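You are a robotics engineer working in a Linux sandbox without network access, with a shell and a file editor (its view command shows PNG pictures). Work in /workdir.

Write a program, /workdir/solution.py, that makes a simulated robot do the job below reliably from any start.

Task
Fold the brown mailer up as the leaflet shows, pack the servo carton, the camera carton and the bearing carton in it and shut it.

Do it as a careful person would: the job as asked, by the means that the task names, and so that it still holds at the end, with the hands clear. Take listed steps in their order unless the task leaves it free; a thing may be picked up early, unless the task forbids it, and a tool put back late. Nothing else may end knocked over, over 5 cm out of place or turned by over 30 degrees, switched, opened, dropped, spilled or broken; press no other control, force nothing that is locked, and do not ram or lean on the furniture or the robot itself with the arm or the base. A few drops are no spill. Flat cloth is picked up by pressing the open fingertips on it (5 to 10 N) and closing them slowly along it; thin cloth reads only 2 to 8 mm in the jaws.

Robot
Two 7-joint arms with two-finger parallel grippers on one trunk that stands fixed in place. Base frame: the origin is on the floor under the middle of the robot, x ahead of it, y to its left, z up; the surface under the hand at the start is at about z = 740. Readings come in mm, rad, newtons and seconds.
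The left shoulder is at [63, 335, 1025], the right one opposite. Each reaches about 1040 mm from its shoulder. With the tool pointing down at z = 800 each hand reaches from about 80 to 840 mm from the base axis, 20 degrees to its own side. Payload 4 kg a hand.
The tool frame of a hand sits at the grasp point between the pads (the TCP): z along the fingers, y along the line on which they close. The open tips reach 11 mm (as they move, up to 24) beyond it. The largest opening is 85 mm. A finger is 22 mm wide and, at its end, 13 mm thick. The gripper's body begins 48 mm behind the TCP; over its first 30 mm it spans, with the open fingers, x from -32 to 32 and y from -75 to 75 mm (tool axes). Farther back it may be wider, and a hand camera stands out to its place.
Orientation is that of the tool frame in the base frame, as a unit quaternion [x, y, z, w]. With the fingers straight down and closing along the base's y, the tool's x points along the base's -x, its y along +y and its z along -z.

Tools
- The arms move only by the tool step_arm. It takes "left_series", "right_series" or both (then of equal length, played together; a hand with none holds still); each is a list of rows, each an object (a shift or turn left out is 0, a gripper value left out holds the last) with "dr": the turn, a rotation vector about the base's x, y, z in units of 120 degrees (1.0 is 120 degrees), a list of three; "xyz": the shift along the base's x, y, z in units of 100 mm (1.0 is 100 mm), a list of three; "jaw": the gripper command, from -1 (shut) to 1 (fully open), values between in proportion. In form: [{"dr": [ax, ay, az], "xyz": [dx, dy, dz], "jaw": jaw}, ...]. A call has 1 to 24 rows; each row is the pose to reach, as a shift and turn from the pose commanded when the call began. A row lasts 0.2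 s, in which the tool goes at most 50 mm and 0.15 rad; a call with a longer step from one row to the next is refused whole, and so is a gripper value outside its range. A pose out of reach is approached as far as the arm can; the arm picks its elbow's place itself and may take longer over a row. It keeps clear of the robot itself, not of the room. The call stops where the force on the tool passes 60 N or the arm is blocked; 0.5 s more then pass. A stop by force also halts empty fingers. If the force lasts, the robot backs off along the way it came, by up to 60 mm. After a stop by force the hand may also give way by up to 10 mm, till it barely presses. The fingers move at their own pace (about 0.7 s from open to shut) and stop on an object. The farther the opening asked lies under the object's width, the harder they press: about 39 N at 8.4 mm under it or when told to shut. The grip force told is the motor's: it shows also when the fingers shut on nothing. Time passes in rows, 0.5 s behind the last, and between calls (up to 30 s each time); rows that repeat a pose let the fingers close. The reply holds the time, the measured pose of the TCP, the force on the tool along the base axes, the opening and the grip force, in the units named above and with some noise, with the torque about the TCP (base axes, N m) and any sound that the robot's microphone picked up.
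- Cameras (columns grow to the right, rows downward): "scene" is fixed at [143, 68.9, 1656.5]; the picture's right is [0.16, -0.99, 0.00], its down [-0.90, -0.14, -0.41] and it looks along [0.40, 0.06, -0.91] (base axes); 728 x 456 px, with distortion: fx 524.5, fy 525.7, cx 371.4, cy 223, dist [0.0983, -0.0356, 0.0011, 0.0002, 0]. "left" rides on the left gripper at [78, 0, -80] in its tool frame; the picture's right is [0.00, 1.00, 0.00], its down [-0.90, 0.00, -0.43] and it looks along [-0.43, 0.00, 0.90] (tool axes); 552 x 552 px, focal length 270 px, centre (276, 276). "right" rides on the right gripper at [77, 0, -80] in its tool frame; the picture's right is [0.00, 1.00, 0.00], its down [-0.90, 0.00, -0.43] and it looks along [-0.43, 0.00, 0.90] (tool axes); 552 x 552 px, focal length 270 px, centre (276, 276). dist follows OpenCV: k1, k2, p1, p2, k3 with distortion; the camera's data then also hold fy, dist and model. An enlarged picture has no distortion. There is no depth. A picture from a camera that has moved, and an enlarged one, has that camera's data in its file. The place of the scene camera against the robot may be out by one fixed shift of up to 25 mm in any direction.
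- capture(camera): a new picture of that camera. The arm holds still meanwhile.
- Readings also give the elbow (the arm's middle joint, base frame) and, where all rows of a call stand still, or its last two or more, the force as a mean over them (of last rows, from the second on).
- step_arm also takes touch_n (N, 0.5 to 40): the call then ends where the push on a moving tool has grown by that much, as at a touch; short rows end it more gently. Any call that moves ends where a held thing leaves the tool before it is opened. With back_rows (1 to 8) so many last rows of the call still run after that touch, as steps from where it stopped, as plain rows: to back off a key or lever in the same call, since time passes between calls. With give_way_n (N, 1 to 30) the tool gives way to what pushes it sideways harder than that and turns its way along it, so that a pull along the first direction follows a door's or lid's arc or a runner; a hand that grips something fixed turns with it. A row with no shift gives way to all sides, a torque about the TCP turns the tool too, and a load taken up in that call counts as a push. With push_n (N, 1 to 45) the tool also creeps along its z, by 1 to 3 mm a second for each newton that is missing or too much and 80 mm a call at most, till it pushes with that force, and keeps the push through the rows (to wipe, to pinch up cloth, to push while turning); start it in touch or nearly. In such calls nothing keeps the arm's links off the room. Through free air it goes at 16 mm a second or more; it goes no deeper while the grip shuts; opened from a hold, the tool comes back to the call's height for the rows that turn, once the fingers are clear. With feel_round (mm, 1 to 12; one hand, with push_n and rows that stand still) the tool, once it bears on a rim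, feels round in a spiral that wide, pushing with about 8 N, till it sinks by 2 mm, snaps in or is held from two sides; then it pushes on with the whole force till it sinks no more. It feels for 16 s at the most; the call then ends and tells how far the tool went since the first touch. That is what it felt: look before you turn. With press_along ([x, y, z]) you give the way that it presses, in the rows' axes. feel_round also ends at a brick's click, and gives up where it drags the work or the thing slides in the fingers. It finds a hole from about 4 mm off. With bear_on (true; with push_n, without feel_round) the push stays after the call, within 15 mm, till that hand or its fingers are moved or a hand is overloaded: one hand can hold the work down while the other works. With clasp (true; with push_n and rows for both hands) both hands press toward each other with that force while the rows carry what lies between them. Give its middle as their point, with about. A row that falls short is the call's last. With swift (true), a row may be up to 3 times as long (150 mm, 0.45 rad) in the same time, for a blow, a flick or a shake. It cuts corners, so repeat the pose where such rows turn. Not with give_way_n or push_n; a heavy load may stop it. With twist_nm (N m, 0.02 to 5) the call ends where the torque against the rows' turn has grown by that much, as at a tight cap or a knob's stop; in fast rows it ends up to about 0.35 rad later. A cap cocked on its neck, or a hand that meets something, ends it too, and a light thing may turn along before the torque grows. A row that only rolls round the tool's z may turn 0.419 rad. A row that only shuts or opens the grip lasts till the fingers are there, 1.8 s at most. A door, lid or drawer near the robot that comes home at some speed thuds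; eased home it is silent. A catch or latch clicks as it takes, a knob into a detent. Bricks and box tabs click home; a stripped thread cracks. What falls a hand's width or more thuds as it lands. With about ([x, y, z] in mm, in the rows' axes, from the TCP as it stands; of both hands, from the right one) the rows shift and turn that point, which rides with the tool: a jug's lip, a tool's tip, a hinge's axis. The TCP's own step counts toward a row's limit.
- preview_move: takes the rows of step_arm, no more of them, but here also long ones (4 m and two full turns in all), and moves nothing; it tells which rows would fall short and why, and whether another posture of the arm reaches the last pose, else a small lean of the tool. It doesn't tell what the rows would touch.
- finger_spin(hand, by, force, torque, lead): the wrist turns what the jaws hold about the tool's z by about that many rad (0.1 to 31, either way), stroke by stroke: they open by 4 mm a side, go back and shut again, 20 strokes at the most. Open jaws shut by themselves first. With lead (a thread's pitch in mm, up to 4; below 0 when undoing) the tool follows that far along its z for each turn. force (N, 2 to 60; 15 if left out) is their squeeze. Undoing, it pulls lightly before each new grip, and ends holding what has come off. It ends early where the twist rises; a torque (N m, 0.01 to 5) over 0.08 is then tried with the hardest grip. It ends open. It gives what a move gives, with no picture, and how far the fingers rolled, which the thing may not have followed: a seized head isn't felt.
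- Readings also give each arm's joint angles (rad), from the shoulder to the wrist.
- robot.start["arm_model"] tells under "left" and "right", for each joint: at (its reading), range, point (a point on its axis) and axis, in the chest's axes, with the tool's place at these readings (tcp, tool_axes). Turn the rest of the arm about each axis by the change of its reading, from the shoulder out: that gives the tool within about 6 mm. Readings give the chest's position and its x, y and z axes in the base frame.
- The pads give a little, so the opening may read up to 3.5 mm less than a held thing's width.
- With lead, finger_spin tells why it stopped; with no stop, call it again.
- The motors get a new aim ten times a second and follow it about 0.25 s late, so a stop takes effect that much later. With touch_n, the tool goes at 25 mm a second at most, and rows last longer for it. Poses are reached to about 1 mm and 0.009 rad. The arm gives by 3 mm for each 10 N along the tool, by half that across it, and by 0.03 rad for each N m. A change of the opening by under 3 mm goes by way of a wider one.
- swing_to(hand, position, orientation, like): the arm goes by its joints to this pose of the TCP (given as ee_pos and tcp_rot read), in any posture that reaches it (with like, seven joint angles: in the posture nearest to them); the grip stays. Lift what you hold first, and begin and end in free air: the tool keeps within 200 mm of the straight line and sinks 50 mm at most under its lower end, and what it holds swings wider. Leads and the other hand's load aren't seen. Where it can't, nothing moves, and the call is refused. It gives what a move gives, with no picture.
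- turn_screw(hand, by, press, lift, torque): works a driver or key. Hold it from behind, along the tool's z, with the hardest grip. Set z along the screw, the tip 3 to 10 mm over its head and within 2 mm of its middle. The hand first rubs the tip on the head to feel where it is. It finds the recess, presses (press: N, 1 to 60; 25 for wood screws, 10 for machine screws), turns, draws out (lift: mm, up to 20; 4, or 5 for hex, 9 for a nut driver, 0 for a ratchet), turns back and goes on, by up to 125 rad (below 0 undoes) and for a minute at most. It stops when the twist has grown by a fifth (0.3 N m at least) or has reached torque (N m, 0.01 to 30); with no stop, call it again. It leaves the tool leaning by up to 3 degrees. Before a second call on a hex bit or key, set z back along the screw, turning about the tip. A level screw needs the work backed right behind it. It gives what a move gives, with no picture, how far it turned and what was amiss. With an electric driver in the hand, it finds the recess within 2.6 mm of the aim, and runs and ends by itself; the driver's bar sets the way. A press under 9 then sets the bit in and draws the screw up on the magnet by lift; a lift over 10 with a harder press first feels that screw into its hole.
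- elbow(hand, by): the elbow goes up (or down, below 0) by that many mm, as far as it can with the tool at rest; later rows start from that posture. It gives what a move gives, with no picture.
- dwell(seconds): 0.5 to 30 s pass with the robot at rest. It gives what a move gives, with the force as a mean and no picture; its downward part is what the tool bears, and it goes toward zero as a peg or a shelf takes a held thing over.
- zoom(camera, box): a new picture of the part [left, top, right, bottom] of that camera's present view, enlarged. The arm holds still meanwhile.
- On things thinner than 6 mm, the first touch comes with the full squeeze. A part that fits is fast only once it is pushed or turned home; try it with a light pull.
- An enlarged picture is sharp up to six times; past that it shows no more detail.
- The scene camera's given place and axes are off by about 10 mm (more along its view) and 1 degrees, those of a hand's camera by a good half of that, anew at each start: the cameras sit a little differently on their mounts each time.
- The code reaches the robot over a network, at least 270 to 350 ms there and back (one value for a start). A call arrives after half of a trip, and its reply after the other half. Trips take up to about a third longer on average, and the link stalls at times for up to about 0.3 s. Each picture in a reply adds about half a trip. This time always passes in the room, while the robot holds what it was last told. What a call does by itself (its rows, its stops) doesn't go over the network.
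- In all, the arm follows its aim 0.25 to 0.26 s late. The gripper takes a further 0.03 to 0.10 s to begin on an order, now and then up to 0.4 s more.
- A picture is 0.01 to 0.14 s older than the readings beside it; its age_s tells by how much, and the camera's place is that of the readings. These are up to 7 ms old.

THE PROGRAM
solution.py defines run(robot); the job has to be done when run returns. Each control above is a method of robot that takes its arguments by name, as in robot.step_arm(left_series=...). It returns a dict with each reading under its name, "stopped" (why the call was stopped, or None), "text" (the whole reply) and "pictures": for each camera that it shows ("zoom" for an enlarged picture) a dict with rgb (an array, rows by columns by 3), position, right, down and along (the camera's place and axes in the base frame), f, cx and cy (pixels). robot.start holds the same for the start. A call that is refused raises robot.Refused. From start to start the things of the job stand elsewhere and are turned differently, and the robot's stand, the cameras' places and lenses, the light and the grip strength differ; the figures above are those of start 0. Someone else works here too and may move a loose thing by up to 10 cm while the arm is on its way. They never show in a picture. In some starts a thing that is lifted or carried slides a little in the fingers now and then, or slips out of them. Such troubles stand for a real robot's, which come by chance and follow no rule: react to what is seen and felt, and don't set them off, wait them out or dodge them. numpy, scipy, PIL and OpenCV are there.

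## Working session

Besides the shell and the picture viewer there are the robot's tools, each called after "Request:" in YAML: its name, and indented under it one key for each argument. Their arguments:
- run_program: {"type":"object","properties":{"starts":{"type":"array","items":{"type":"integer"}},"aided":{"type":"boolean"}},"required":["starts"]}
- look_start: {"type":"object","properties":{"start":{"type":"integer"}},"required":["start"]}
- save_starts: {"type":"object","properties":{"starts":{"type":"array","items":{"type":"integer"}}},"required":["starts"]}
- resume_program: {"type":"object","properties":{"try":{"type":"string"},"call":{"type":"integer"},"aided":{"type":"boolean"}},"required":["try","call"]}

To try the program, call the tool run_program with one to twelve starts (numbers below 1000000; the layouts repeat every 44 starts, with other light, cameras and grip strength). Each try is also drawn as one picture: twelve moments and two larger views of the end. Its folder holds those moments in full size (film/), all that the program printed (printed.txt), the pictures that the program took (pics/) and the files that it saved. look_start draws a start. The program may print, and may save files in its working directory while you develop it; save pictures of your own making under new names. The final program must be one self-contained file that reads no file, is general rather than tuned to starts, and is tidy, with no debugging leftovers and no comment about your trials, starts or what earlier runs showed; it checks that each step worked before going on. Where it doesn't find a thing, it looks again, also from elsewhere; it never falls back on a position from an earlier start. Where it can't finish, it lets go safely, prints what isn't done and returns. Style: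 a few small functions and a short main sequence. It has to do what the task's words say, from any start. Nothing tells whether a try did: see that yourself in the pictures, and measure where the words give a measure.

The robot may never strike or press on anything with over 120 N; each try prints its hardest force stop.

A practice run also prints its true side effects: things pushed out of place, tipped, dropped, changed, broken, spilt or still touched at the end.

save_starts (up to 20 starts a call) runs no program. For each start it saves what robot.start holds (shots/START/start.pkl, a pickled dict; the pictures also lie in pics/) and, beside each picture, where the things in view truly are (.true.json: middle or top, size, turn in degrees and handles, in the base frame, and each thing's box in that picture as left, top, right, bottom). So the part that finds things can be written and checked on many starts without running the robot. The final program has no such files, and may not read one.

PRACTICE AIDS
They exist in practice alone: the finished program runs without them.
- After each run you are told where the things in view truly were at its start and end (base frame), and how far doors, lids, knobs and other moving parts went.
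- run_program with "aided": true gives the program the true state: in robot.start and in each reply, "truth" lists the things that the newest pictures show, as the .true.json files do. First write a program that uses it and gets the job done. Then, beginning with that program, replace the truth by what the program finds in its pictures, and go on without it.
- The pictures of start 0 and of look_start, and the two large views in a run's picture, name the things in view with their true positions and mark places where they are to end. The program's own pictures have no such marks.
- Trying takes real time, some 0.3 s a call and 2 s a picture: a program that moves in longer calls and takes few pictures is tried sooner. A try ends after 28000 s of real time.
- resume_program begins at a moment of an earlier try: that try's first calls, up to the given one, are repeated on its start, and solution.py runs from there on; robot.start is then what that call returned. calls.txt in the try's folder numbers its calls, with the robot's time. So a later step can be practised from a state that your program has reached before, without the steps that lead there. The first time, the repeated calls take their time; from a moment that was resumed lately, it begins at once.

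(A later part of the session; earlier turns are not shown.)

```bash
cd /workdir; cat dev/src/a_geometry.py dev/src/b_vision.py
```

```text
"""Folds the mailer, packs the three cartons into it and shuts it.

Lengths are in mm and angles in degrees; heights count from the table top. The mailer's own
frame lies in the middle of its floor, with x toward the lid and y to the left.
"""
import contextlib
import itertools
import re

import cv2
import numpy as np
from scipy.spatial.transform import Rotation

TABLE = np.array([0, 0, 740.0])
SIDE = {'left': 1, 'right': -1}


class Failed(Exception):
    """A step did not work; the text says what is not done."""


# ---------------------------------------------------------------- geometry

def vec(*values):
    return np.array(values, float)


def unit(vector):
    return vector / np.linalg.norm(vector)


def sin(angle):
    return np.sin(np.radians(angle))


def cos(angle):
    return np.cos(np.radians(angle))


def wrap(angle, period=360):
    return (angle + period / 2) % period - period / 2


def turn(rotation_vector):
    return cv2.Rodrigues(np.radians(vec(*rotation_vector)))[0]


def grid(*axes):
    return np.stack(np.meshgrid(*axes, indexing='ij'), -1).reshape(-1, len(axes)).astype(float)


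def place(points, spots):
    """Points of a thing in the base frame, for one (x, y, yaw) of the thing or for many."""
    x, y, yaw = np.moveaxis(np.asarray(spots, float)[..., None], -2, 0)
    px, py, pz = np.asarray(points, float).T
    return np.stack(np.broadcast_arrays(x + cos(yaw) * px - sin(yaw) * py,
                                        y + sin(yaw) * px + cos(yaw) * py, pz), -1)


def pose(x, y, z, lean_x=0, lean_y=0, azimuth=180, gap=0):
    """A hand's pose: where its fingertips are, the way the tool's back leans, the side its
    camera is on, and the opening of the fingers."""
    return vec(x, y, z, lean_x, lean_y, azimuth, gap)


def shift(x=0, y=0, z=0):
    return vec(x, y, z, 0, 0, 0, 0)


def with_gap(q, gap):
    return vec(*q[:6], gap)


class Frame:
    """The place of a thing on the table."""

    def __init__(self, x, y, yaw):
        self.spot = vec(x, y, yaw)

    def along(self, x, y):
        return place([(x, y, 0)], (0, 0, self.spot[2]))[0, :2]

    def at(self, x, y, z, lean_x=0, lean_y=0, azimuth=180, gap=0):
        """A hand's pose that is given in this frame."""
        return pose(*place([(x, y, z)], self.spot)[0], *self.along(lean_x, lean_y),
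                    azimuth + self.spot[2], gap)

    def local(self, spot):
        """The x and y of a place in this frame."""
        return place([(*(spot - self.spot)[:2], 0)], (0, 0, -self.spot[2]))[0, :2]

    def near(self, spot, mm, degrees):
        error = self.spot - spot
        return np.hypot(*error[:2]) < mm and abs(wrap(error[2])) < degrees


# ---------------------------------------------------------------- the mailer

def list_panels():
    """name: (the panel it hangs on, the way it points, how far out its crease is, outline)"""
    def scaled(points, sx, sy):
        return [(sx * x, sy * y) for x, y in points]

    def across(points):
        return points + scaled(points[::-1], 1, -1)

    def lengthwise(points):
        return points + scaled(points[::-1], -1, 1)

    panels = {
        'floor': (None, (0, 0), 0, across([(-51.2, 87.2), (51.2, 87.2)])),
        'front': ('floor', (-1, 0), 51.2, across(
            [(-51.2, 84.6), (-111.8, 84.6), (-111.8, 11.3), (-106, 9.5), (-101.5, 3)])),
        'back': ('floor', (1, 0), 51.2, across([(51.2, 84.6), (111.7, 84.6)])),
        'lid': ('back', (1, 0), 111.7, across([(111.7, 77.7), (211.4, 77.7)])),
        'tuck': ('lid', (1, 0), 211.4, across(
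            [(211.4, 72.8), (244, 72.8), (252.5, 70.7), (259.7, 65.7), (264, 59.5), (266, 51)]))}
    ear = [(54.5, 84.6), (55.5, 129), (58.4, 131.4), (94, 131.4), (108.4, 106.8), (109.8, 84.6)]
    wing = [(115, 77.7), (115.5, 84), (119.7, 95.5), (124.9, 103.1), (132.3, 111), (143.1, 120),
            (155.5, 128.8), (187, 128.8), (206, 77.7)]
    for side, s in SIDE.items():
        for name, parent, crease, outline in (
                ('front ear', 'front', 84.6, scaled(ear, -1, 1)),
                ('back ear', 'back', 84.6, ear),
                ('wing', 'lid', 77.7, wing),
                ('outer', 'floor', 87.2, lengthwise([(52.6, 87.2), (52.6, 147.8)])),
                ('ridge', side + ' outer', 147.8, lengthwise([(48.7, 147.8), (48.7, 153.2)])),
                ('inner', side + ' ridge', 153.2,
                 lengthwise([(48.5, 153.2), (45.5, 212), (10, 212), (8, 214.5)]))):
            panels[f'{side} {name}'] = (parent, (0, s), crease, scaled(outline, 1, s))
    return panels


def rim_of(outline, spacing=7):
    """Points along an outline, each with the direction that points out of it."""
    corners = np.c_[outline, np.ones(len(outline))]
    up = (0, 0, np.sign(cv2.contourArea(np.float32(outline), oriented=True)))
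    points, outward = [], []
    for a, b in zip(corners, np.roll(corners, -1, 0)):
        length = np.linalg.norm(b - a)
        count = int(length / spacing)
        points += [a + (b - a) * (k + .5) / count for k in range(count)]
        outward += [np.cross(b - a, up) / length] * count
    return np.array(points), np.array(outward)


PANELS = list_panels()
RIMS = {name: rim_of(panel[3]) for name, panel in PANELS.items()}
CREASES = list(PANELS)[1:]


class Mailer(Frame):
    """The mailer's place and the angles of its creases, as last seen and as expected."""

    def __init__(self, x, y, yaw, angles=None):
        super().__init__(x, y, yaw)
        self.angles = dict.fromkeys(CREASES, 0.0) | (angles or {})
        self.expected = dict.fromkeys(CREASES, (0, .3))

    def expect(self, angles, doubt):
        self.angles.update(angles)
        self.expected.update({name: (angle, doubt) for name, angle in angles.items()})

    def hinged(self):
        """The turn and shift of each panel from where it lies in the flat blank."""
        moves = {'floor': (np.eye(3), np.zeros(3))}
        for name in CREASES:
            parent, (dx, dy), crease, _ = PANELS[name]
            fold, hinge = turn(vec(dy, -dx, 0) * self.angles[name]), vec(dx * crease, dy * crease, 1)
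            turned, shifted = moves[parent]
            moves[name] = turned @ fold, shifted + turned @ (hinge - fold @ hinge)
        return moves

    def outlines(self):
        return [place(np.c_[PANELS[name][3], np.ones(len(PANELS[name][3]))] @ turned.T + shifted, self.spot)
                for name, (turned, shifted) in self.hinged().items()]

    def rim(self, out=0.0, up=0.0):
        """The edge points of all panels in the mailer's frame, moved out of and off each panel."""
        return np.vstack([(RIMS[name][0] + out * RIMS[name][1] + (0, 0, up)) @ turned.T + shifted
                          for name, (turned, shifted) in self.hinged().items()])


# ---------------------------------------------------------------- seeing

CARD, MAT = 1, -1


class Camera:
    """What is learnt about a camera: the shift and turn of its mount, the shift of its arm's
    readings, and its colour cast."""
    DOUBT = [4, 4, 8, .5, .5, .5, 1.5, 1.5, 1.5]

    def __init__(self):
        self.error, self.cast = np.zeros(9), 0.0


class View:
    """A picture, with its pixels sorted into brown card, blue mat and all else."""

    def __init__(self, picture, camera):
        self.picture, self.camera = picture, camera
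        self.axes = np.array([picture['right'], picture['down'], picture['along']])
        self.rgb = cv2.GaussianBlur(np.float32(picture['rgb']), (0, 0), .7) + 4
        self.warmth = self.rgb[..., 0] - self.rgb[..., 2]
        self.sort_pixels()

    def sort_pixels(self):
        red, green, blue = np.moveaxis(np.log(self.rgb), 2, 0)
        self.tint, self.greenness = red - blue - self.camera.cast, green - (red + blue) / 2
        plain = (abs(self.greenness - .04) < .12) & (self.rgb.max(2) > 30)
        warm = self.tint > np.where(self.rgb[..., 0] > 250, .1, .2)
        self.kind = np.float32(CARD * (plain & warm & (self.tint < 1.2))
                               + MAT * (plain & (self.tint < -.1) & (self.tint > -.8)))

    def local(self, points):
        mount, twist, arm = self.camera.error.reshape(3, 3)
        return (points + (TABLE + arm - self.picture['position'])) @ (turn(twist) @ self.axes).T + mount

    def project(self, points):
        picture, local = self.picture, self.local(points)
        x, y = np.moveaxis(local[..., :2] / np.maximum(local[..., 2:], 10), -1, 0)
        if 'dist' in picture:
            k1, k2, p1, p2, k3 = picture['dist']
            r2 = np.minimum(x * x + y * y, 1.5)
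            gain = 1 + r2 * (k1 + r2 * (k2 + r2 * k3))
            x, y = (x * gain + 2 * p1 * x * y + p2 * (r2 + 2 * x * x),
                    y * gain + 2 * p2 * x * y + p1 * (r2 + 2 * y * y))
        return np.stack([picture['cx'] + picture['f'] * x,
                         picture['cy'] + picture.get('fy', picture['f']) * y], -1) - .5

    def ground(self):
        """Where the line of sight through each pixel meets the table."""
        picture, (rows, columns) = self.picture, np.indices(self.kind.shape)
        rays = np.dstack([columns - picture['cx'], rows - picture['cy'], 0 * rows + picture['f']]) @ self.axes
        eye = picture['position'] - TABLE
        return eye - rays * eye[2] / np.minimum(rays[..., 2:], -1)

    def cover(self, outlines):
        """The pixels that these outlines fill."""
        mask = np.zeros(self.kind.shape, np.uint8)
        for outline in outlines:
            if self.local(outline)[:, 2].min() > 10:
                cv2.fillPoly(mask, [np.int32(self.project(outline) * 16)], 1, shift=4)
        return mask


def read(image, pixels, smooth=False):
    """The image's values at rows of pixels; 0 outside it."""
    return cv2.remap(image, np.float32(pixels), None, cv2.INTER_LINEAR if smooth else cv2.INTER_NEAREST)


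def search(views, mailer, spots):
    """Of these places, the one where most of the mailer's edges have card inside and mat outside."""
    inner, outer, scores = mailer.rim(-10)[::6], mailer.rim(14)[::6], []
    for some in np.array_split(spots, len(spots) // 4000 + 1):
        pairs = [read(view.kind, view.project(place(inner, some)))
                 - read(view.kind, view.project(place(outer, some))) for view in views]
        scores.append((np.hstack(pairs) == CARD - MAT).sum(1))
    return spots[np.hstack(scores).argmax()]


def match_edges(view, mailer, reach):
    """Looks for the step from card to mat near each point of the mailer's expected silhouette.
    Gives the points found, the way out at each, where the step lies that way and how sure it is,
    and the share of the points in sight that were found."""
    points, beside, above = (place(mailer.rim(*by), mailer.spot) for by in ((0, 0), (1, 0), (0, 1)))
    pixels = view.project(points)
    tangent = view.project(points + np.cross(above - points, beside - points)) - pixels
    way = tangent[:, ::-1] * (1, -1) / (np.linalg.norm(tangent, axis=1, keepdims=True) + 1e-9)
    mask = np.float32(view.cover(mailer.outlines()))
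    way *= np.diff(read(mask, pixels[:, None] + vec(3, -3)[:, None] * way[:, None]))
    line = pixels[:, None] + np.arange(-reach - 3, reach + 4)[:, None] * way[:, None]
    kind, warmth = (np.lib.stride_tricks.sliding_window_view(values, 7, 1)
                    for values in (read(view.kind, line), read(view.warmth, line, True)))
    step = (kind[..., 0] == CARD) & (kind[..., 6] == MAT)
    strength = step * (warmth[..., :3].sum(2) - warmth[..., 4:].sum(2))
    best = (strength * np.exp(-np.linspace(-1, 1, 2 * reach + 1) ** 2 / 2)).argmax(1)
    found = np.flatnonzero(strength.max(1) > 40)
    profile = warmth[found, best[found]]
    card_share = ((profile - profile[:, 6:]) / (profile[:, :1] - profile[:, 6:])).clip(0, 1)
    thickness = abs(((view.project(above) - pixels) * way).sum(1))[found]
    offset = best[found] - reach - 3.5 + card_share.sum(1) - thickness
    noise = np.hypot(.5, .5 * view.picture['f'] / view.local(points[found])[:, 2])
    in_sight = way.any(1) & (kind[:, reach, [0, 6]] != 0).all(1)
    return found, way[found], (pixels[found] * way[found]).sum(1) + offset, noise, in_sight.sum()


def fit(views, mailer, cameras=(), reaches=(14, 14, 8, 8, 4, 3, 3)):
    """Moves and bends the mailer, and corrects these cameras, till its edges match the views.
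    Gives the share of the visible edges that match, and how far off its place may be."""
    def put(values):
        mailer.spot = values[:3]
        mailer.angles = dict(zip(CREASES, values[3:]))
        for camera, error in zip(cameras, values[3 + len(CREASES):].reshape(-1, 9)):
            camera.error = error

    def misses(values):
        put(values)
        points = place(mailer.rim(), mailer.spot)
        return np.hstack([((view.project(points[found]) * way).sum(1) - seen) / noise
                          for view, (found, way, seen, noise, _) in zip(views, matches)])

    usual, leeway = np.transpose(list(mailer.expected.values()))
    errors = [camera.error for camera in cameras]
    values = np.hstack([mailer.spot, list(mailer.angles.values()), *errors])
    expected = np.hstack([mailer.spot, usual, *errors])
    doubt = np.hstack([5, 5, 2, leeway, Camera.DOUBT * len(cameras)])
    for reach in reaches:
        matches = [match_edges(view, mailer, reach) for view in views]
        miss = misses(values)
        slopes = np.stack([(misses(values + nudge) - miss) / .01 for nudge in .01 * np.eye(len(values))], 1)
        weighted = slopes.T / (1 + (3 * miss / reach) ** 2)
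        spread = np.linalg.inv(weighted @ slopes + np.diag(doubt ** -2))
        values = values - spread @ (weighted @ miss + (values - expected) / doubt ** 2)
        put(values)
    matched = (abs(miss) < 2.5).sum() / max(sum(match[4] for match in matches), 30)
    return matched, np.sqrt(np.diag(spread)[:3] @ (1, 1, 4))


def likeliest_angle(views, mailer, table, crease, usual):
    """The angle of this crease at which the mailer covers the most card and the least mat, on the table."""
    def evidence(view):
        square = np.ones((7, 7), np.uint8)
        on_table = read(table.support, cells(view.ground())) > 15
        return cv2.erode(view.kind, square).clip(0, 1) * on_table + cv2.dilate(view.kind, square).clip(-1, 0)

    def overlap(angle):
        outlines = Mailer(*mailer.spot, mailer.angles | {crease: angle}).outlines()
        return sum((image * view.cover(outlines)).sum() for view, image in zip(views, images)) - 5 * abs(angle - usual)

    images = list(map(evidence, views))
    return max(range(usual % 5, usual + 15, 5), key=overlap)


def learn_casts(views, mailer):
    """Sets each camera's colour cast from the tints of the blank and of the mat around it."""
    inner, outer = (place(mailer.rim(out), mailer.spot) for out in (-10, 14))
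    for camera in {view.camera for view in views}:
        tints = np.hstack([read(view.tint, view.project(np.stack([inner, outer])))
                           for view in views if view.camera is camera])
        card, mat = tints[:, (tints[0] > .1) & (tints[1] < .1) & (tints[1] != 0)]
        if len(mat) > 30:
            camera.cast += (np.median(card) + 2 * np.median(mat)) / 3
    for view in views:
        view.sort_pixels()


# ---------------------------------------------------------------- the table and the cartons

CELL = 5
MAP_X, MAP_Y = np.arange(100, 950, CELL), np.arange(-450, 700, CELL)
MAP = grid(MAP_X, MAP_Y, [0]).reshape(len(MAP_X), len(MAP_Y), 3)
CARTONS = {'camera': (46, 46, 16), 'bearing': (50, 36, 16), 'servo': (56, 42, 21)}


def cells(points):
    return (points[..., 1::-1] - (MAP_Y[0], MAP_X[0])) / CELL


def patches(outlines):
    """The map's cells under these outlines."""
    mask = np.zeros(MAP.shape[:2], np.uint8)
    for outline in outlines:
        cv2.fillPoly(mask, [np.int32(cells(outline).round())], 1)
    return mask


def filled(mask, size):
    """The mask with its holes and bays of less than so many cells filled."""
    return cv2.morphologyEx(np.uint8(mask), cv2.MORPH_CLOSE, np.ones((size, size), np.uint8))


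def depth_in(mask):
    """How far each cell lies inside the mask; below 0 outside it."""
    inside, outside = (cv2.distanceTransform(np.uint8(part), cv2.DIST_L2, 5) for part in (mask > 0, mask == 0))
    return (inside - outside) * CELL


def distance_to(spot):
    return np.linalg.norm(MAP[..., :2] - spot[:2], axis=2)


def mat_seen(views, mailer):
    """The cells where the mat is bare or lies under the mailer, and the mat's front edge."""
    square = np.ones((5, 5), np.uint8)
    bare = np.max([cv2.morphologyEx(np.uint8(read(view.kind, view.project(MAP)) == MAT), cv2.MORPH_OPEN, square)
                   for view in views], 0)
    _, parts = cv2.connectedComponents(filled(bare | patches(mailer.outlines()), 5))
    mat = parts == parts.flat[distance_to(mailer.spot).argmin()]
    front = MAP_X[((mat & bare).sum(1) > 30).argmax()]
    return mat & (MAP[..., 0] >= front), front


def carton_pixels(view, mailer, name):
    """1 where the view shows this carton's colour, 0.5 for white, -1 for the mat, the mailer and
    the other cartons, and a little less than 0 for all else."""
    tint, greenness, red = view.tint, view.greenness, view.rgb[..., 0]
    on_mailer = (cv2.dilate(view.cover(mailer.outlines()), np.ones((5, 5))) > 0) & (view.kind == CARD)
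    bright = red > min(1.3 * np.median(red[view.kind == MAT]), 250)
    colours = {'camera': (greenness > .14) & (tint < -.15),
               'bearing': (abs(greenness - .15) < .3) & (tint > np.where(bright, .25, .7)) & ~on_mailer,
               'servo': (greenness < -.14) & (tint < .1)}
    other = (view.kind == MAT) | on_mailer | np.any(list(colours.values()), 0)
    floor = place(grid(range(-40, 41, 5), range(-70, 71, 5), [0]), mailer.spot)
    floor_tint = np.median(read(tint, view.project(floor[None])))
    print_on_mailer = on_mailer & (abs(tint - floor_tint) > .15) & (floor_tint > .2)
    return np.float32(np.select([view.rgb.max(2) < 35, colours[name], print_on_mailer, other, bright],
                                [-.01, 1, -.1, -1, .5], -.1))


def carton_corners(name):
    length, width, height = CARTONS[name]
    return grid((-length / 2, length / 2), (-width / 2, width / 2), (0, height))


def find_carton(views, mailer, name, within):
    """The place of a carton whose middle lies in these cells of the map, or None."""
    images = [carton_pixels(view, mailer, name) for view in views]
    tops = np.array([read(image, view.project(MAP + (0, 0, CARTONS[name][2])))
                     for view, image in zip(views, images)])
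    seen = np.maximum((tops != 0).sum(0), 1)
    colour, ground = (np.float32((tops == value).sum(0) / seen) for value in (1, -1))
    middle, large = (cv2.boxFilter(3 * colour - .5 * ground, -1, (n, n), normalize=False) for n in (15, 23))
    island = (cv2.blur(colour, (7, 7)) - (large - middle) / 304 - .4) * within
    if island.max() < .15:
        return None

    def overlap(spot):
        total = 0
        for view, image in zip(views, images):
            corners = view.project(place(carton_corners(name), spot)) * 2
            (left, top), (right, bottom) = np.int32(corners.min(0) - 2), np.int32(corners.max(0) + 3)
            if max(right - left, bottom - top) < 600:
                mask = np.zeros((bottom - top, right - left), np.uint8)
                cv2.fillConvexPoly(mask, cv2.convexHull(np.int32((corners - (left, top)) * 16)), 1, shift=4)
                part = cv2.warpAffine(image, np.float32([[2, 0, -left], [0, 2, -top]]), mask.shape[::-1])
                total += (part * mask).sum()
        return total

    spot = MAP.reshape(-1, 3)[island.argmax()]
    spot = max(spot + grid((-8, 0, 8), (-8, 0, 8), range(0, 180, 15)), key=overlap)
    for size in (4, 3, 2, 1.5, 1, .5):
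        spot = max(spot + size * grid((0, -1, 1), (0, -1, 1), (0, -1.5, 1.5)), key=overlap)
    return Frame(*spot)
```

```bash
cd /workdir; cat dev/src/c_hands.py dev/src/d_plan.py
```

```text
# ---------------------------------------------------------------- moving

UPPER_ARM, FOREARM = 421, 314


def tip_length(gap):
    """How far the fingertips reach beyond the tool's origin."""
    return np.interp(gap, [0, 21, 43, 64, 85], [24.1, 24.1, 22, 17.9, 11.2])


def tool_axes(q):
    return turn((-q[4], q[3], 0)) @ turn((0, 0, q[5])) @ np.diag([1, -1, -1])


def wrist(q):
    return q[:3] - 334 * tool_axes(q)[:, 2]


def shoulder(side):
    return vec(60, 335 * side, 1025) - TABLE


def arm_line(side, q, out=70):
    """Shoulder, elbow, wrist and fingertips at this pose, with the elbow swung out by this angle."""
    reach = wrist(q) - shoulder(side)
    length, ahead = np.clip(np.linalg.norm(reach), 200, 730), unit(reach)
    along = (length ** 2 + UPPER_ARM ** 2 - FOREARM ** 2) / (2 * length)
    aside = turn(-side * out * ahead) @ unit(vec(0, 0, 1) - ahead[2] * ahead)
    elbow = shoulder(side) + along * ahead + np.sqrt(UPPER_ARM ** 2 - along ** 2) * aside
    return np.array([shoulder(side), elbow, wrist(q), q[:3]])


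def posture(side, q):
    """The joint angles at this pose, with the elbow out so far that the wrist can roll both ways."""
    def joints(out):
        links = np.array([(0, 0, 1), *map(unit, np.diff(arm_line(side, q, out), axis=0))])
        hinges = [vec(0, 1, 0), *np.cross(links[:-1], links[1:]), -tool_axes(q)[:, 1]]
        twists = [np.arctan2(np.cross(a, b) @ link, a @ b) for a, b, link in zip(hinges, hinges[1:], links)]
        bends = np.arccos((links[:-1] * links[1:]).sum(1))
        return np.degrees(np.insert(twists * vec(-side, side, side, side), (1, 2, 3), bends))
    return min(map(joints, (70, 80, 90, 55, 40)), key=lambda angles: max(abs(angles[6]), 165))


class Hand:
    """One arm, moved through fingertip poses."""

    def __init__(self, rig, name):
        self.rig, self.name, self.side = rig, name, SIDE[name]
        self.other = None
        self.bearing, self.post, self.taken_at = 0, None, None
        self.aim = pose(0, 0, 0, gap=min(self.reading('opening'), 85))
        self.sync()

    def reading(self, key):
        return self.rig.reply[f'{self.name}_{key}']

    def joints(self):
        return np.degrees(self.reading('joint angles'))

    def force(self):
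        return vec(*(self.rig.reply.get(f'{self.name}_mean force') or self.reading('wrist_force')))

    def is_free(self):
        return np.linalg.norm(self.force()) < 2.5

    def tool_frame(self, q):
        axes = tool_axes(q)
        return q[:3] + self.origin() - axes[:, 2] * tip_length(q[6]), axes

    def origin(self):
        return TABLE + self.rig.cameras[self.name].error[6:]

    def measured(self):
        axes = Rotation.from_quat(self.reading('tcp_rot')).as_matrix()
        back, gap = -axes[:, 2], self.aim[6]
        slant = max(np.hypot(*back[:2]), 1e-9)
        lean = back[:2] / slant * np.degrees(np.arctan2(slant, back[2]))
        x, y, _ = turn((-lean[1], lean[0], 0)).T @ axes[:, 0]
        tip = self.reading('ee_pos') - self.origin() - back * tip_length(gap)
        return pose(*tip, *lean, np.degrees(np.arctan2(y, x)), gap)

    def is_at(self, q, within=6):
        return abs(wrap(self.measured() - q))[:6].max() < within

    def sync(self):
        self.aim = self.measured()

    def rows(self, way, mm):
        """The way cut into steps of at most so many mm."""
        rows, start = [], self.aim
        for end in way:
            end = pose(*end[:5], start[5] + wrap(end[5] - start[5]), end[6])
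            length = np.linalg.norm(self.tool_frame(end)[0] - self.tool_frame(start)[0])
            angle = np.hypot(*(end - start)[3:5]) + abs(end - start)[5]
            rows += list(np.linspace(start, end, int(max(length / mm, angle / 8)) + 2)[1:])
            start = end
        return rows

    def play(self, rows, **options):
        origin, axes = self.tool_frame(self.aim)
        series = [{'xyz': list((position - origin) / 100),
                   'dr': list(Rotation.from_matrix(turned @ axes.T).as_rotvec(degrees=True) / 120),
                   'jaw': float(np.clip(q[6] / 42.5 - 1, -1, 1))}
                  for q, (position, turned) in zip(rows, map(self.tool_frame, rows))]
        self.aim = rows[-1]
        return self.rig.call('step_arm', **{f'{self.name}_series': series}, **options)['stopped']

    def move(self, *way, mm=45, rest=0, sync=True):
        """Goes through the poses and rests for so many rows. With sync off, the way goes on
        from the pose last asked for, which keeps up a push."""
        if sync and self.is_free():
            self.sync()
        rows = self.rows(way, mm)
        rows += rows[-1:] * max(rest, mm > 30)
        stops = 0
        while rows:
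            some, rows = rows[:24], rows[24:]
            why = self.play(some)
            if why:
                self.sync()
                stops += 1
                row = re.search(r'row (\d+)', why)
                if stops > 3 or not row or not ('held thing' in why or self.other.name in why):
                    raise Failed(f'the {self.name} hand was {why}')
                rows = self.rows(some[int(row.group(1)) - 1:] + rows, 45)
            self.other.keep_bearing(renew=bool(why))
        if self.is_free() and not self.is_at(self.aim, 4):
            self.sync()

    def placed(self, q):
        """A pose that is given in the mailer's frame, mirrored for the right hand."""
        return self.rig.mailer.at(*(q * vec(1, self.side, 1, 1, self.side, self.side, 1)))

    def work(self, *way, sync=False, **options):
        self.move(*map(self.placed, way), sync=sync, **options)

    def rise(self, height):
        self.sync()
        if self.aim[2] < height - 3:
            self.move(self.aim + shift(z=height - self.aim[2]))

    def travel(self, q, height=0):
        """Goes to a pose by way of this height, and there takes the posture that suits the pose."""
        self.let_go()
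        self.rise(height or q[2])
        end = q + shift(z=max(height - q[2], 0))
        joints = posture(self.side, end)
        if abs(joints - self.joints())[6] > 110:
            self.swing(self.aim + pose(0, 0, 0, azimuth=self.side * (posture(self.side, self.aim) - joints)[6]))
        self.move(end)
        if not self.is_at(end):
            self.move(end, rest=2)
        if not self.is_at(end):
            raise Failed(f'the {self.name} hand falls short of its aim')
        if abs(joints - self.joints()).max() > 15:
            self.swing(end)
        if height > q[2]:
            self.move(q)

    def swing(self, q):
        """Goes to a pose in free air and to its usual posture, however the arm was wound before."""
        position, axes = self.tool_frame(q)
        self.rig.call('swing_to', hand=self.name, position=list(position), like=list(np.radians(posture(self.side, q))),
                      orientation=list(Rotation.from_matrix(axes).as_quat()))
        self.sync()

    def lower_elbow(self):
        """Takes the elbow well out, which keeps the wrist from straightening."""
        by = TABLE[2] + arm_line(self.side, self.aim, 85)[1, 2] - self.reading('elbow')[2]
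        if by < -30:
            self.rig.call('elbow', hand=self.name, by=by)

    def bear(self, force):
        """Presses down and keeps pressing while the other hand works."""
        self.play([self.aim] * 6, push_n=force, press_along=[0, 0, -1], bear_on=True)
        self.bearing = force

    def keep_bearing(self, renew=False):
        if self.bearing and (renew or self.force()[2] < .6 * self.bearing):
            self.sync()
            self.bear(self.bearing)

    def let_go(self):
        """Takes the fingers straight up from what they press on."""
        if self.bearing:
            self.bearing, self.post = 0, None
            self.rig.call('step_arm', **{f'{self.name}_series': [{'xyz': [0, 0, .4]}]})
            self.sync()

    def view(self):
        return self.rig.view(self.name)


class Rig:
    """The robot, its newest readings and what it knows of the mailer."""

    def __init__(self, robot):
        self.robot, self.reply = robot, robot.start
        self.cameras = {name: Camera() for name in ('left', 'right', 'scene')}
        self.left, self.right = self.hands = Hand(self, 'left'), Hand(self, 'right')
        self.left.other, self.right.other = self.right, self.left
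        self.mailer, self.cartons, self.table, self.station = Mailer(0, 0, 0), {}, None, None
        self.clicks = 0

    def call(self, tool, **arguments):
        try:
            reply = getattr(self.robot, tool)(**arguments)
        except self.robot.Refused as why:
            raise Failed(f'{tool} was refused: {why}') from None
        if 'left_ee_pos' in reply:
            self.reply = reply
        self.clicks += 'click' in reply['text']
        return reply

    def wait(self, seconds):
        self.call('dwell', seconds=seconds)

    def view(self, camera):
        return View(self.call('capture', camera=camera)['pictures'][camera], self.cameras[camera])


# ---------------------------------------------------------------- choosing where to work

def strain(side, poses, spots):
    """By how many mm these poses in the mailer's frame lie beyond an arm's easy reach."""
    wrists = place([wrist(pose(*q)) for q in poses], spots)
    reach = np.linalg.norm(wrists - shoulder(side), axis=-1)
    return np.max([265 - reach, reach - 700, 175 - wrists[..., 0], 0 * reach], 0).max(-1)


class Table:
    """Where things can stand on the mat, and where the blank has room, which is also off its front edge."""

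    def __init__(self, mat, front):
        self.mat = filled(mat, 21)
        self.support = depth_in(self.mat)
        self.room = depth_in(self.mat | (abs(MAP[..., 0] - (front + 180) / 2) < (front - 140) / 2))
        self.sides_place = place_for_sides(self)
        self.back_place = place_for_back(self, self.sides_place)

    @staticmethod
    def lack(depth, points, spots):
        """By how many mm these points in the mailer's frame lack 8 mm of this support or room."""
        found = read(depth, cells(place([(x, y, 0) for x, y in points], np.reshape(spots, (-1, 3)))), True)
        return np.maximum(8 - found, 0).max(1)


BLANK_CORNERS = [(x, s * y) for s in (1, -1) for x, y in (
    (-112, 100), (-94, 132), (-46, 213), (0, 214), (46, 213), (120, 130), (187, 129), (260, 66), (266, 0))]


def place_for_sides(table):
    """Where the sides are folded and the mailer is packed and shut."""
    spots = grid(range(430, 530, 5), range(60, 280, 5), (8, 12, 16))
    cost = (table.lack(table.support, [(-52, 87), (-52, -87), (-24, 238), (-24, -238)], spots)
            + table.lack(table.room, [(50, 214), (50, -214), (150, 130), (150, -130), (130, 0)], spots)
            + strain(1, [(33, 82, 15, -37)], spots)
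            + strain(-1, [(19, -10, 80, -8), (-9, 16, 80, -8), (94, -15, 150, 0, -22), (-22, -15, 124, 0, -8)], spots)
            + table.lack(table.support, [(-60, -345), (60, -345)], spots) * .15
            + abs(spots - (465, 145, 12)) @ (.08, .03, .3))
    return spots[cost.argmin()]


def place_for_back(table, near):
    """Where the back wall is raised, which needs room beyond the tuck."""
    spots = grid(range(320, 480, 5), range(40, 290, 10), range(0, 50, 5))
    cost = (table.lack(table.support, [(-45, 87), (-45, -87), (-30, -190), (300, -30), (300, 50)], spots)
            + table.lack(table.room, BLANK_CORNERS, spots)
            + strain(1, [(284, 10, 0), (-98, 15, 108, -26)], spots)
            + strain(-1, [(5, -10, 0), (0, -190, 0, 0, -25)], spots)
            + abs(spots - (430, near[1], 5)) @ (.03, .05, .1))
    return spots[cost.argmin()]


def way_between(table, start, end):
    """Places through which the blank gets from one place to another, brushing against the least."""
    def way(bow, turning):
        share = np.linspace(0, 1, 13)[:, None]
        middles = np.array([place([(60, 0, 0)], spot)[0, :2] for spot in (start, end)])
        middle = middles[0] + share * (middles[1] - middles[0]) + sin(180 * share) * bow
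        yaw = start[2] + share * turning
        return np.hstack([middle - 60 * np.hstack([cos(yaw), sin(yaw)]), yaw])

    def cost(option):
        spots = way(*option)
        return (table.lack(table.room, BLANK_CORNERS, spots).sum() + table.lack(table.support, [(30, 0)], spots).sum()
                + strain(-1, [(-53, 0, 50)], spots).max() + .05 * np.hypot(*option[0]) + .2 * abs(option[1]))

    short = wrap(end[2] - start[2])
    bows = grid(range(-100, 61, 20), range(-100, 101, 20))
    return way(*min(itertools.product(bows, (short, short - 360 * np.sign(short))), key=cost))


def crowding(hand, work, hold):
    """By how many mm the arms come too near each other at these poses in the mailer's frame."""
    lines = [arm_line(side, hand.rig.mailer.at(*q)) for side, q in ((hand.side, work), (-hand.side, hold))]
    ones, others = (np.linspace(line[:-1], line[1:], 12).reshape(-1, 3) for line in lines)
    return max(140 - np.linalg.norm(ones[:, None] - others, axis=2).min(), 0)


def roles_for_front(rig):
    """The hand that folds the front wall, and the pose in which the other holds the blank meanwhile."""
    def post(y, lean):
        return pose(0, y, 2 + 11 * sin(lean), 0, lean * np.sign(y), 90 * np.sign(y), 65)

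    def cost(option):
        hand, y, lean = option
        s, spot = np.sign(y), rig.mailer.spot
        lifting = [(pose(x, -30 * s, z), pose(30, 20 * s, 0)) for x, z in ((-130, 0), (-130, 90), (-70, 50))]
        sweeping = [(pose(x, -45 * s, z), post(y, lean)) for x, z in ((-120, 20), (-50, 50), (-20, 25))]
        return (sum(strain(hand.side, [work], spot) + strain(-hand.side, [hold], spot) + crowding(hand, work, hold)
                    for work, hold in lifting + sweeping)
                + 3 * rig.table.lack(rig.table.support, [(-40, y * 1.05), (40, y * 1.05)], spot)[0]
                - .1 * abs(y) + .1 * lean)

    hand, y, lean = min(itertools.product(rig.hands, (180, -180, 150, -150), (0, 20)), key=cost)
    return hand, post(-hand.side * y, lean)


def parking(table, cartons, spots):
    """New places for the cartons that lie where the blank goes on these spots or the hands work."""
    blank = np.array([(x, y, 0) for x, y in BLANK_CORNERS[:9] + BLANK_CORNERS[:8:-1]])
    hands = (place(grid((-170, -110), (-50, 50), [0])[[0, 1, 3, 2]], spots[0]),
             place(grid((-100, 100), (-245, 245), [0])[[0, 1, 3, 2]], spots[-1]))
    clear = -depth_in(patches([*place(blank, spots), *hands]))
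    reach = np.linalg.norm(MAP + (0, 0, 345) - shoulder(-1), axis=2)
    ease = np.min([clear - 40, table.support - 28, 700 - reach, reach - 280, MAP[..., 0] - 230], 0)
    places, moves = {name: carton.spot for name, carton in cartons.items()}, {}
    for name in sorted(places, key=lambda name: ease.flat[distance_to(places[name]).argmin()]):
        here = distance_to(places[name])
        apart = np.min([distance_to(spot) for other, spot in places.items() if other != name], 0) - 80
        if min(apart.flat[here.argmin()], clear.flat[here.argmin()] - 40, 700 - reach.flat[here.argmin()]) < 0:
            best = (np.minimum(np.minimum(ease, apart), 12) - .02 * here).argmax()
            places[name] = moves[name] = MAP.reshape(-1, 3)[best]
    return moves
```

```bash
cd /workdir; cat dev/src/e_look.py dev/src/f_cartons.py dev/src/h_main.py
```

```text
# ---------------------------------------------------------------- finding things

OVERLOOK = pose(60, 20, 250, 0, 25, gap=85)  # from here a hand sees into the mailer, over its upright lid
LOOKOUT = pose(110, 100, 150, 0, 35, -90)  # from here it sees the mailer's back and side


def home(hand):
    return pose(370, 185 + 285 * hand.side, 280, gap=85)


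def views_around(hand):
    """Pictures of the table from three sides."""
    s, views = hand.side, []
    for q in (pose(420, 130 + 110 * s, 150, 0, 25 * s, 180, 85), pose(430, 130 - 20 * s, 230, 0, 0, -90 * s, 85),
              pose(520, 130 + 150 * s, 260, -15, 0, 0, 85)):
        hand.travel(q)
        views.append(hand.view())
    hand.travel(home(hand))
    return views


def survey(rig):
    """Finds the blank, calibrates the cameras on it, and maps the mat."""
    rig.cameras = {name: Camera() for name in rig.cameras}
    for hand in rig.hands:
        hand.swing(home(hand))
    views = [rig.view('scene'), *views_around(rig.left), *views_around(rig.right)]
    mailer = rig.mailer = Mailer(0, 0, 0)
    mailer.spot = search(views[0:1] + views[2::3], mailer,
                         grid(range(220, 660, 12), range(-100, 420, 12), range(-180, 180, 6)))
    if fit(views, mailer, list(rig.cameras.values()), (24, 20, 14, 14, 8, 8, 4, 3, 3))[0] < .7:
        raise Failed('the blank is not found')
    learn_casts(views, mailer)
    rig.table = Table(*mat_seen(views, mailer))


def locate(rig, views, spot):
    """Takes the mailer's place from these views if they show it well near this spot."""
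    trial = Mailer(*spot, rig.mailer.angles)
    trial.expected = rig.mailer.expected
    matched, doubt = fit(views, trial)
    if matched < .5 or doubt > 2.5:
        return False
    rig.mailer.spot, rig.mailer.angles = trial.spot, trial.angles
    return True


def look(rig, views):
    """Updates the mailer's place: from the first view if that will do, else by a search in all cameras."""
    if not locate(rig, views[:1], rig.mailer.spot):
        views = views + [rig.view(name) for name, camera in rig.cameras.items()
                         if camera not in [view.camera for view in views]]
        spots = rig.mailer.spot + grid(range(-120, 121, 8), range(-120, 121, 8), range(-32, 33, 4))
        if not locate(rig, views, search(views, rig.mailer, spots)):
            raise Failed('the mailer is not seen')


def approach(hand, q, height=0):
    """Brings the hand over a pose in the mailer's frame, and looks where the mailer is now."""
    rig, q = hand.rig, q + shift(z=max(height - q[2], 0))
    before = rig.mailer.spot
    hand.travel(hand.placed(q))
    view = hand.view()
    look(rig, [view])
    if not rig.mailer.near(before, 20, 6):
        raise Failed('the mailer has been moved')
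    if not rig.mailer.near(before, 3, 1):
        hand.work(q)
    return view


def confirm(hand, crease, usual, least, steady=False):
    """Looks at a crease that has been folded; fails if it stands at less than the least angle.
    With steady, it also fails if the mailer has slid away from the folding finger."""
    rig, before = hand.rig, hand.rig.mailer.spot
    views = [hand.view(), rig.view('scene')]
    rig.mailer.expect({crease: usual}, 5)
    with contextlib.suppress(Failed):
        look(rig, views)
    rig.mailer.expect({crease: likeliest_angle(views, rig.mailer, rig.table, crease, usual)}, 5)
    look(rig, views)
    if rig.mailer.angles[crease] < least:
        raise Failed(f'the {crease} crease stands at {rig.mailer.angles[crease]:.0f} degrees')
    if steady and not rig.mailer.near(before, 9, 5):
        raise Failed('the mailer has slid away')


def seek_carton(hand, name, views):
    """Updates a carton's place from these views, or else from further ones."""
    rig = hand.rig
    carton = find_carton(views, rig.mailer, name, rig.table.support > -30)
    for x, y in ((360, -100), (480, -200), (480, 100), (330, 200)):
        if carton is None:
            hand.travel(pose(x, y, 280, gap=85))
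            carton = find_carton([hand.view()], rig.mailer, name, rig.table.support > -30)
    if carton is None:
        raise Failed(f'the {name} carton is not found')
    rig.cartons[name] = carton


# ---------------------------------------------------------------- handling the cartons

def direction_to(hand, spot):
    x, y = spot[:2] - shoulder(hand.side)[:2]
    return np.degrees(np.arctan2(y, x))


def grip_on(hand, name, any_side):
    """The easiest pose in which to grip a carton; its gap is the carton's width there."""
    def cost(option):
        quarter, lean = option
        off = wrap(yaw + 90 * quarter - direction_to(hand, vec(x, y)))
        return abs(off + 20) + lean + 4 * strain(hand.side, [grip(*option)], (0, 0, 0))

    def grip(quarter, lean):
        return Frame(x, y, yaw + 90 * quarter).at(0, 0, height - 10.5, -lean, gap=(width, length)[quarter % 2])

    length, width, height = CARTONS[name]
    x, y, yaw = hand.rig.cartons[name].spot
    quarters = range(0, 4, 1 if any_side or length == width else 2)
    return grip(*min(itertools.product(quarters, (8, 16, 24, 32) if any_side else [14]), key=cost))


def is_packed(rig, name):
    return rig.mailer.angles['left outer'] > 80 and (abs(rig.mailer.local(rig.cartons[name].spot)) < (50, 85)).all()


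def check_grip(hand, name):
    if abs(hand.reading('opening') - hand.taken_at[6]) > 4:
        raise Failed(f'the {name} carton is not in the fingers')


def pick(hand, name, any_side=False):
    """Takes a carton up, once it is seen to lie still from high up and from close above."""
    cartons, still = hand.rig.cartons, 0
    for _ in range(8):
        before = cartons[name].spot
        hand.travel(with_gap(grip_on(hand, name, any_side), 85) + shift(z=30 if still else 85))
        seek_carton(hand, name, [hand.view()])
        if is_packed(hand.rig, name):
            raise Failed(f'the {name} carton has fallen into the mailer')
        still = still + 1 if cartons[name].near(before, 12, 360) else 0
        if still == 2:
            break
    else:
        raise Failed(f'the {name} carton does not stay in its place')
    grip = grip_on(hand, name, any_side)
    hand.travel(with_gap(grip, grip[6] + 18) + shift(z=25))
    hand.move(with_gap(grip, grip[6] + 18), mm=10)
    hand.taken_at = grip
    hand.move(with_gap(grip, grip[6] - 10), rest=3)
    hand.rise(grip[2] + 40)
    check_grip(hand, name)


def set_down(hand, q):
    """Lowers the held carton to this pose and lets go of it."""
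    width = hand.reading('opening')
    hand.move(with_gap(q, width - 10) + shift(z=10), mm=20)
    hand.move(with_gap(q, width - 10), mm=4)
    hand.taken_at = None
    hand.move(with_gap(q, width + 5), rest=2, sync=False)
    hand.rise(36)


def park(hand, name, spot):
    pick(hand, name, any_side=True)
    z, lean = hand.taken_at[2] + .5, np.hypot(*hand.taken_at[3:5])
    q = Frame(*spot[:2], direction_to(hand, spot) - 15).at(0, 0, z, -lean, gap=hand.aim[6])
    hand.travel(q + shift(z=40))
    check_grip(hand, name)
    set_down(hand, q)
    hand.rise(90)
    hand.rig.cartons[name] = Frame(*spot)


def make_room(rig):
    """Moves the cartons that lie where the mailer is to go."""
    hand, table = rig.right, rig.table
    for _ in range(5):
        go_home(hand)
        views = [hand.view()]
        for name in CARTONS:
            seek_carton(hand, name, views)
        ways = [way_between(table, *ends) for ends in ((rig.mailer.spot, table.back_place),
                                                       (table.back_place, table.sides_place))]
        moves = parking(table, rig.cartons, np.vstack(ways))
        if not moves:
            return
        for name, spot in moves.items():
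            park(hand, name, spot)
    raise Failed('the cartons stay in the way')


def find_packed(hand, name):
    """A carton's place in the mailer's frame."""
    rig, view = hand.rig, approach(hand, OVERLOOK)
    floor = patches([place([(-40, -70, 0), (40, -70, 0), (40, 70, 0), (-40, 70, 0)], rig.mailer.spot)])
    carton = find_carton([view], rig.mailer, name, floor)
    if carton is None:
        rig.cartons[name] = Frame(*hand.placed(pose(-20, 250, 0))[:3])
        raise Failed(f'the {name} carton is not in the mailer')
    rig.cartons[name] = carton
    return rig.mailer.local(carton.spot)


def put_in(hand, name, x, y, z):
    """Sets a carton down in the mailer's middle, where the fingers have room to let go."""
    rig, mailer = hand.rig, hand.rig.mailer
    retire(hand.other)
    if not is_packed(rig, name):
        if hand.aim[2] > 200:
            hand.travel(hand.placed(pose(-20, 250, 240, gap=85)))
        pick(hand, name)
        held = hand.aim[6]
        hand.travel(hand.placed(pose(-20, 220, hand.aim[2], -14, gap=held)))
        check_grip(hand, name)
        approach(hand, pose(-15, hand.side * y, 85, -14, gap=held))
        check_grip(hand, name)
        hand.move(mailer.at(min(x, 8), y, 60, -14, gap=held), mm=20)
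        set_down(hand, mailer.at(x, y, hand.taken_at[2] + z, -14))
        hand.move(mailer.at(-15, 0, 100, -14, gap=hand.aim[6]))
    find_packed(hand, name)


def slide_aside(hand, name, side, offset, lean):
    """Pushes a packed carton along the floor till it lies near a side wall, which the wing must still pass."""
    def finger(y, z):
        return mailer.at(x + offset, side * y, z, lean)

    mailer, half = hand.rig.mailer, CARTONS[name][1] / 2
    x, y = mailer.local(hand.rig.cartons[name].spot)
    for _ in range(3):
        if side * y + half > 65:
            return
        start, end = side * y - half - 21, 56 - 2 * half
        hand.travel(mailer.at(-15, side * start, 100, lean), 240)
        hand.move(finger(start, 30), rest=1)
        hand.move(finger(start, 9), finger(end, 9), mm=8, rest=1)
        hand.move(finger(end - 3, 9), finger(end - 3, 30), mailer.at(-15, 0, 100, lean))
        x, y = find_packed(hand, name)
    raise Failed(f'the {name} carton does not slide aside')


# ---------------------------------------------------------------- the job

def draw_back(hand):
    """Puts a held carton back, opens the fingers, draws them off the work and takes them home."""
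    hand.let_go()
    taken_at, hand.taken_at = hand.taken_at, None
    if taken_at is not None and hand.reading('opening') > hand.aim[6] + 4:
        hand.travel(with_gap(taken_at, hand.aim[6]) + shift(z=35), 100)
        set_down(hand, taken_at + shift(z=1))
    hand.sync()
    q = with_gap(hand.aim, min(hand.reading('opening') + 12, 85))
    hand.move(q, rest=2)
    hand.move(q - shift(*tool_axes(q)[:, 2] * np.clip(200 - q[2], 0, 50)), mm=20)
    go_home(hand)


def back_off(rig):
    """Clears both hands of the work, the one that holds it down last."""
    for hand in sorted(rig.hands, key=lambda hand: hand.bearing):
        for clear in (draw_back, draw_back, lambda hand: hand.swing(home(hand))):
            try:
                clear(hand)
                break
            except Failed as why:
                print(f'backing off: {why}')


def attempt(rig, step, arguments):
    """Does a step with the mailer in its place; where that fails, backs off and tries again."""
    for tries_left in (3, 2, 1, 0):
        try:
            if rig.station is not None:
                carry(rig.right, rig.station)
            return step(*arguments)
        except Failed as why:
            print(f'{step.__name__}: {why}')
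            back_off(rig)
            if not tries_left:
                raise


def move_on(rig):
    """Takes the mailer to the place for the next folds."""
    rig.station = rig.table.sides_place if rig.mailer.angles['back'] > 60 else rig.table.back_place
    carry(rig.right, rig.station)


def list_steps(rig):
    left, right = rig.hands
    return [
        (survey, rig), (make_room, rig), (raise_front, rig),
        (make_room, rig), (move_on, rig), (raise_back, left), (move_on, rig),
        (fold_ear, left, 'back'), (fold_ear, left, 'front'), (fold_ear, right, 'back'), (fold_ear, right, 'front'),
        (square_walls, right), (raise_side, right), (raise_side, left), (lock_side, left), (lock_side, right),
        (put_in, right, 'camera', 22, -10, 2.5), (slide_aside, right, 'camera', -1, 0, -14),
        (put_in, right, 'bearing', -14, 14, 2.5), (slide_aside, right, 'bearing', 1, -5, -8),
        (put_in, right, 'servo', 4, 4.5, 10.5),
        (fold_wing, left), (fold_tuck, right), (fold_wing, right), (shut, right)]


def run(robot):
    rig = Rig(robot)
    steps = list_steps(rig)
    for number, (step, *arguments) in enumerate(steps):
        try:
            attempt(rig, step, arguments)
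        except Failed:
            print('Not done:', ', '.join(step.__name__ for step, *_ in steps[number:]))
            return
    print('The mailer is folded, packed and shut.')
```

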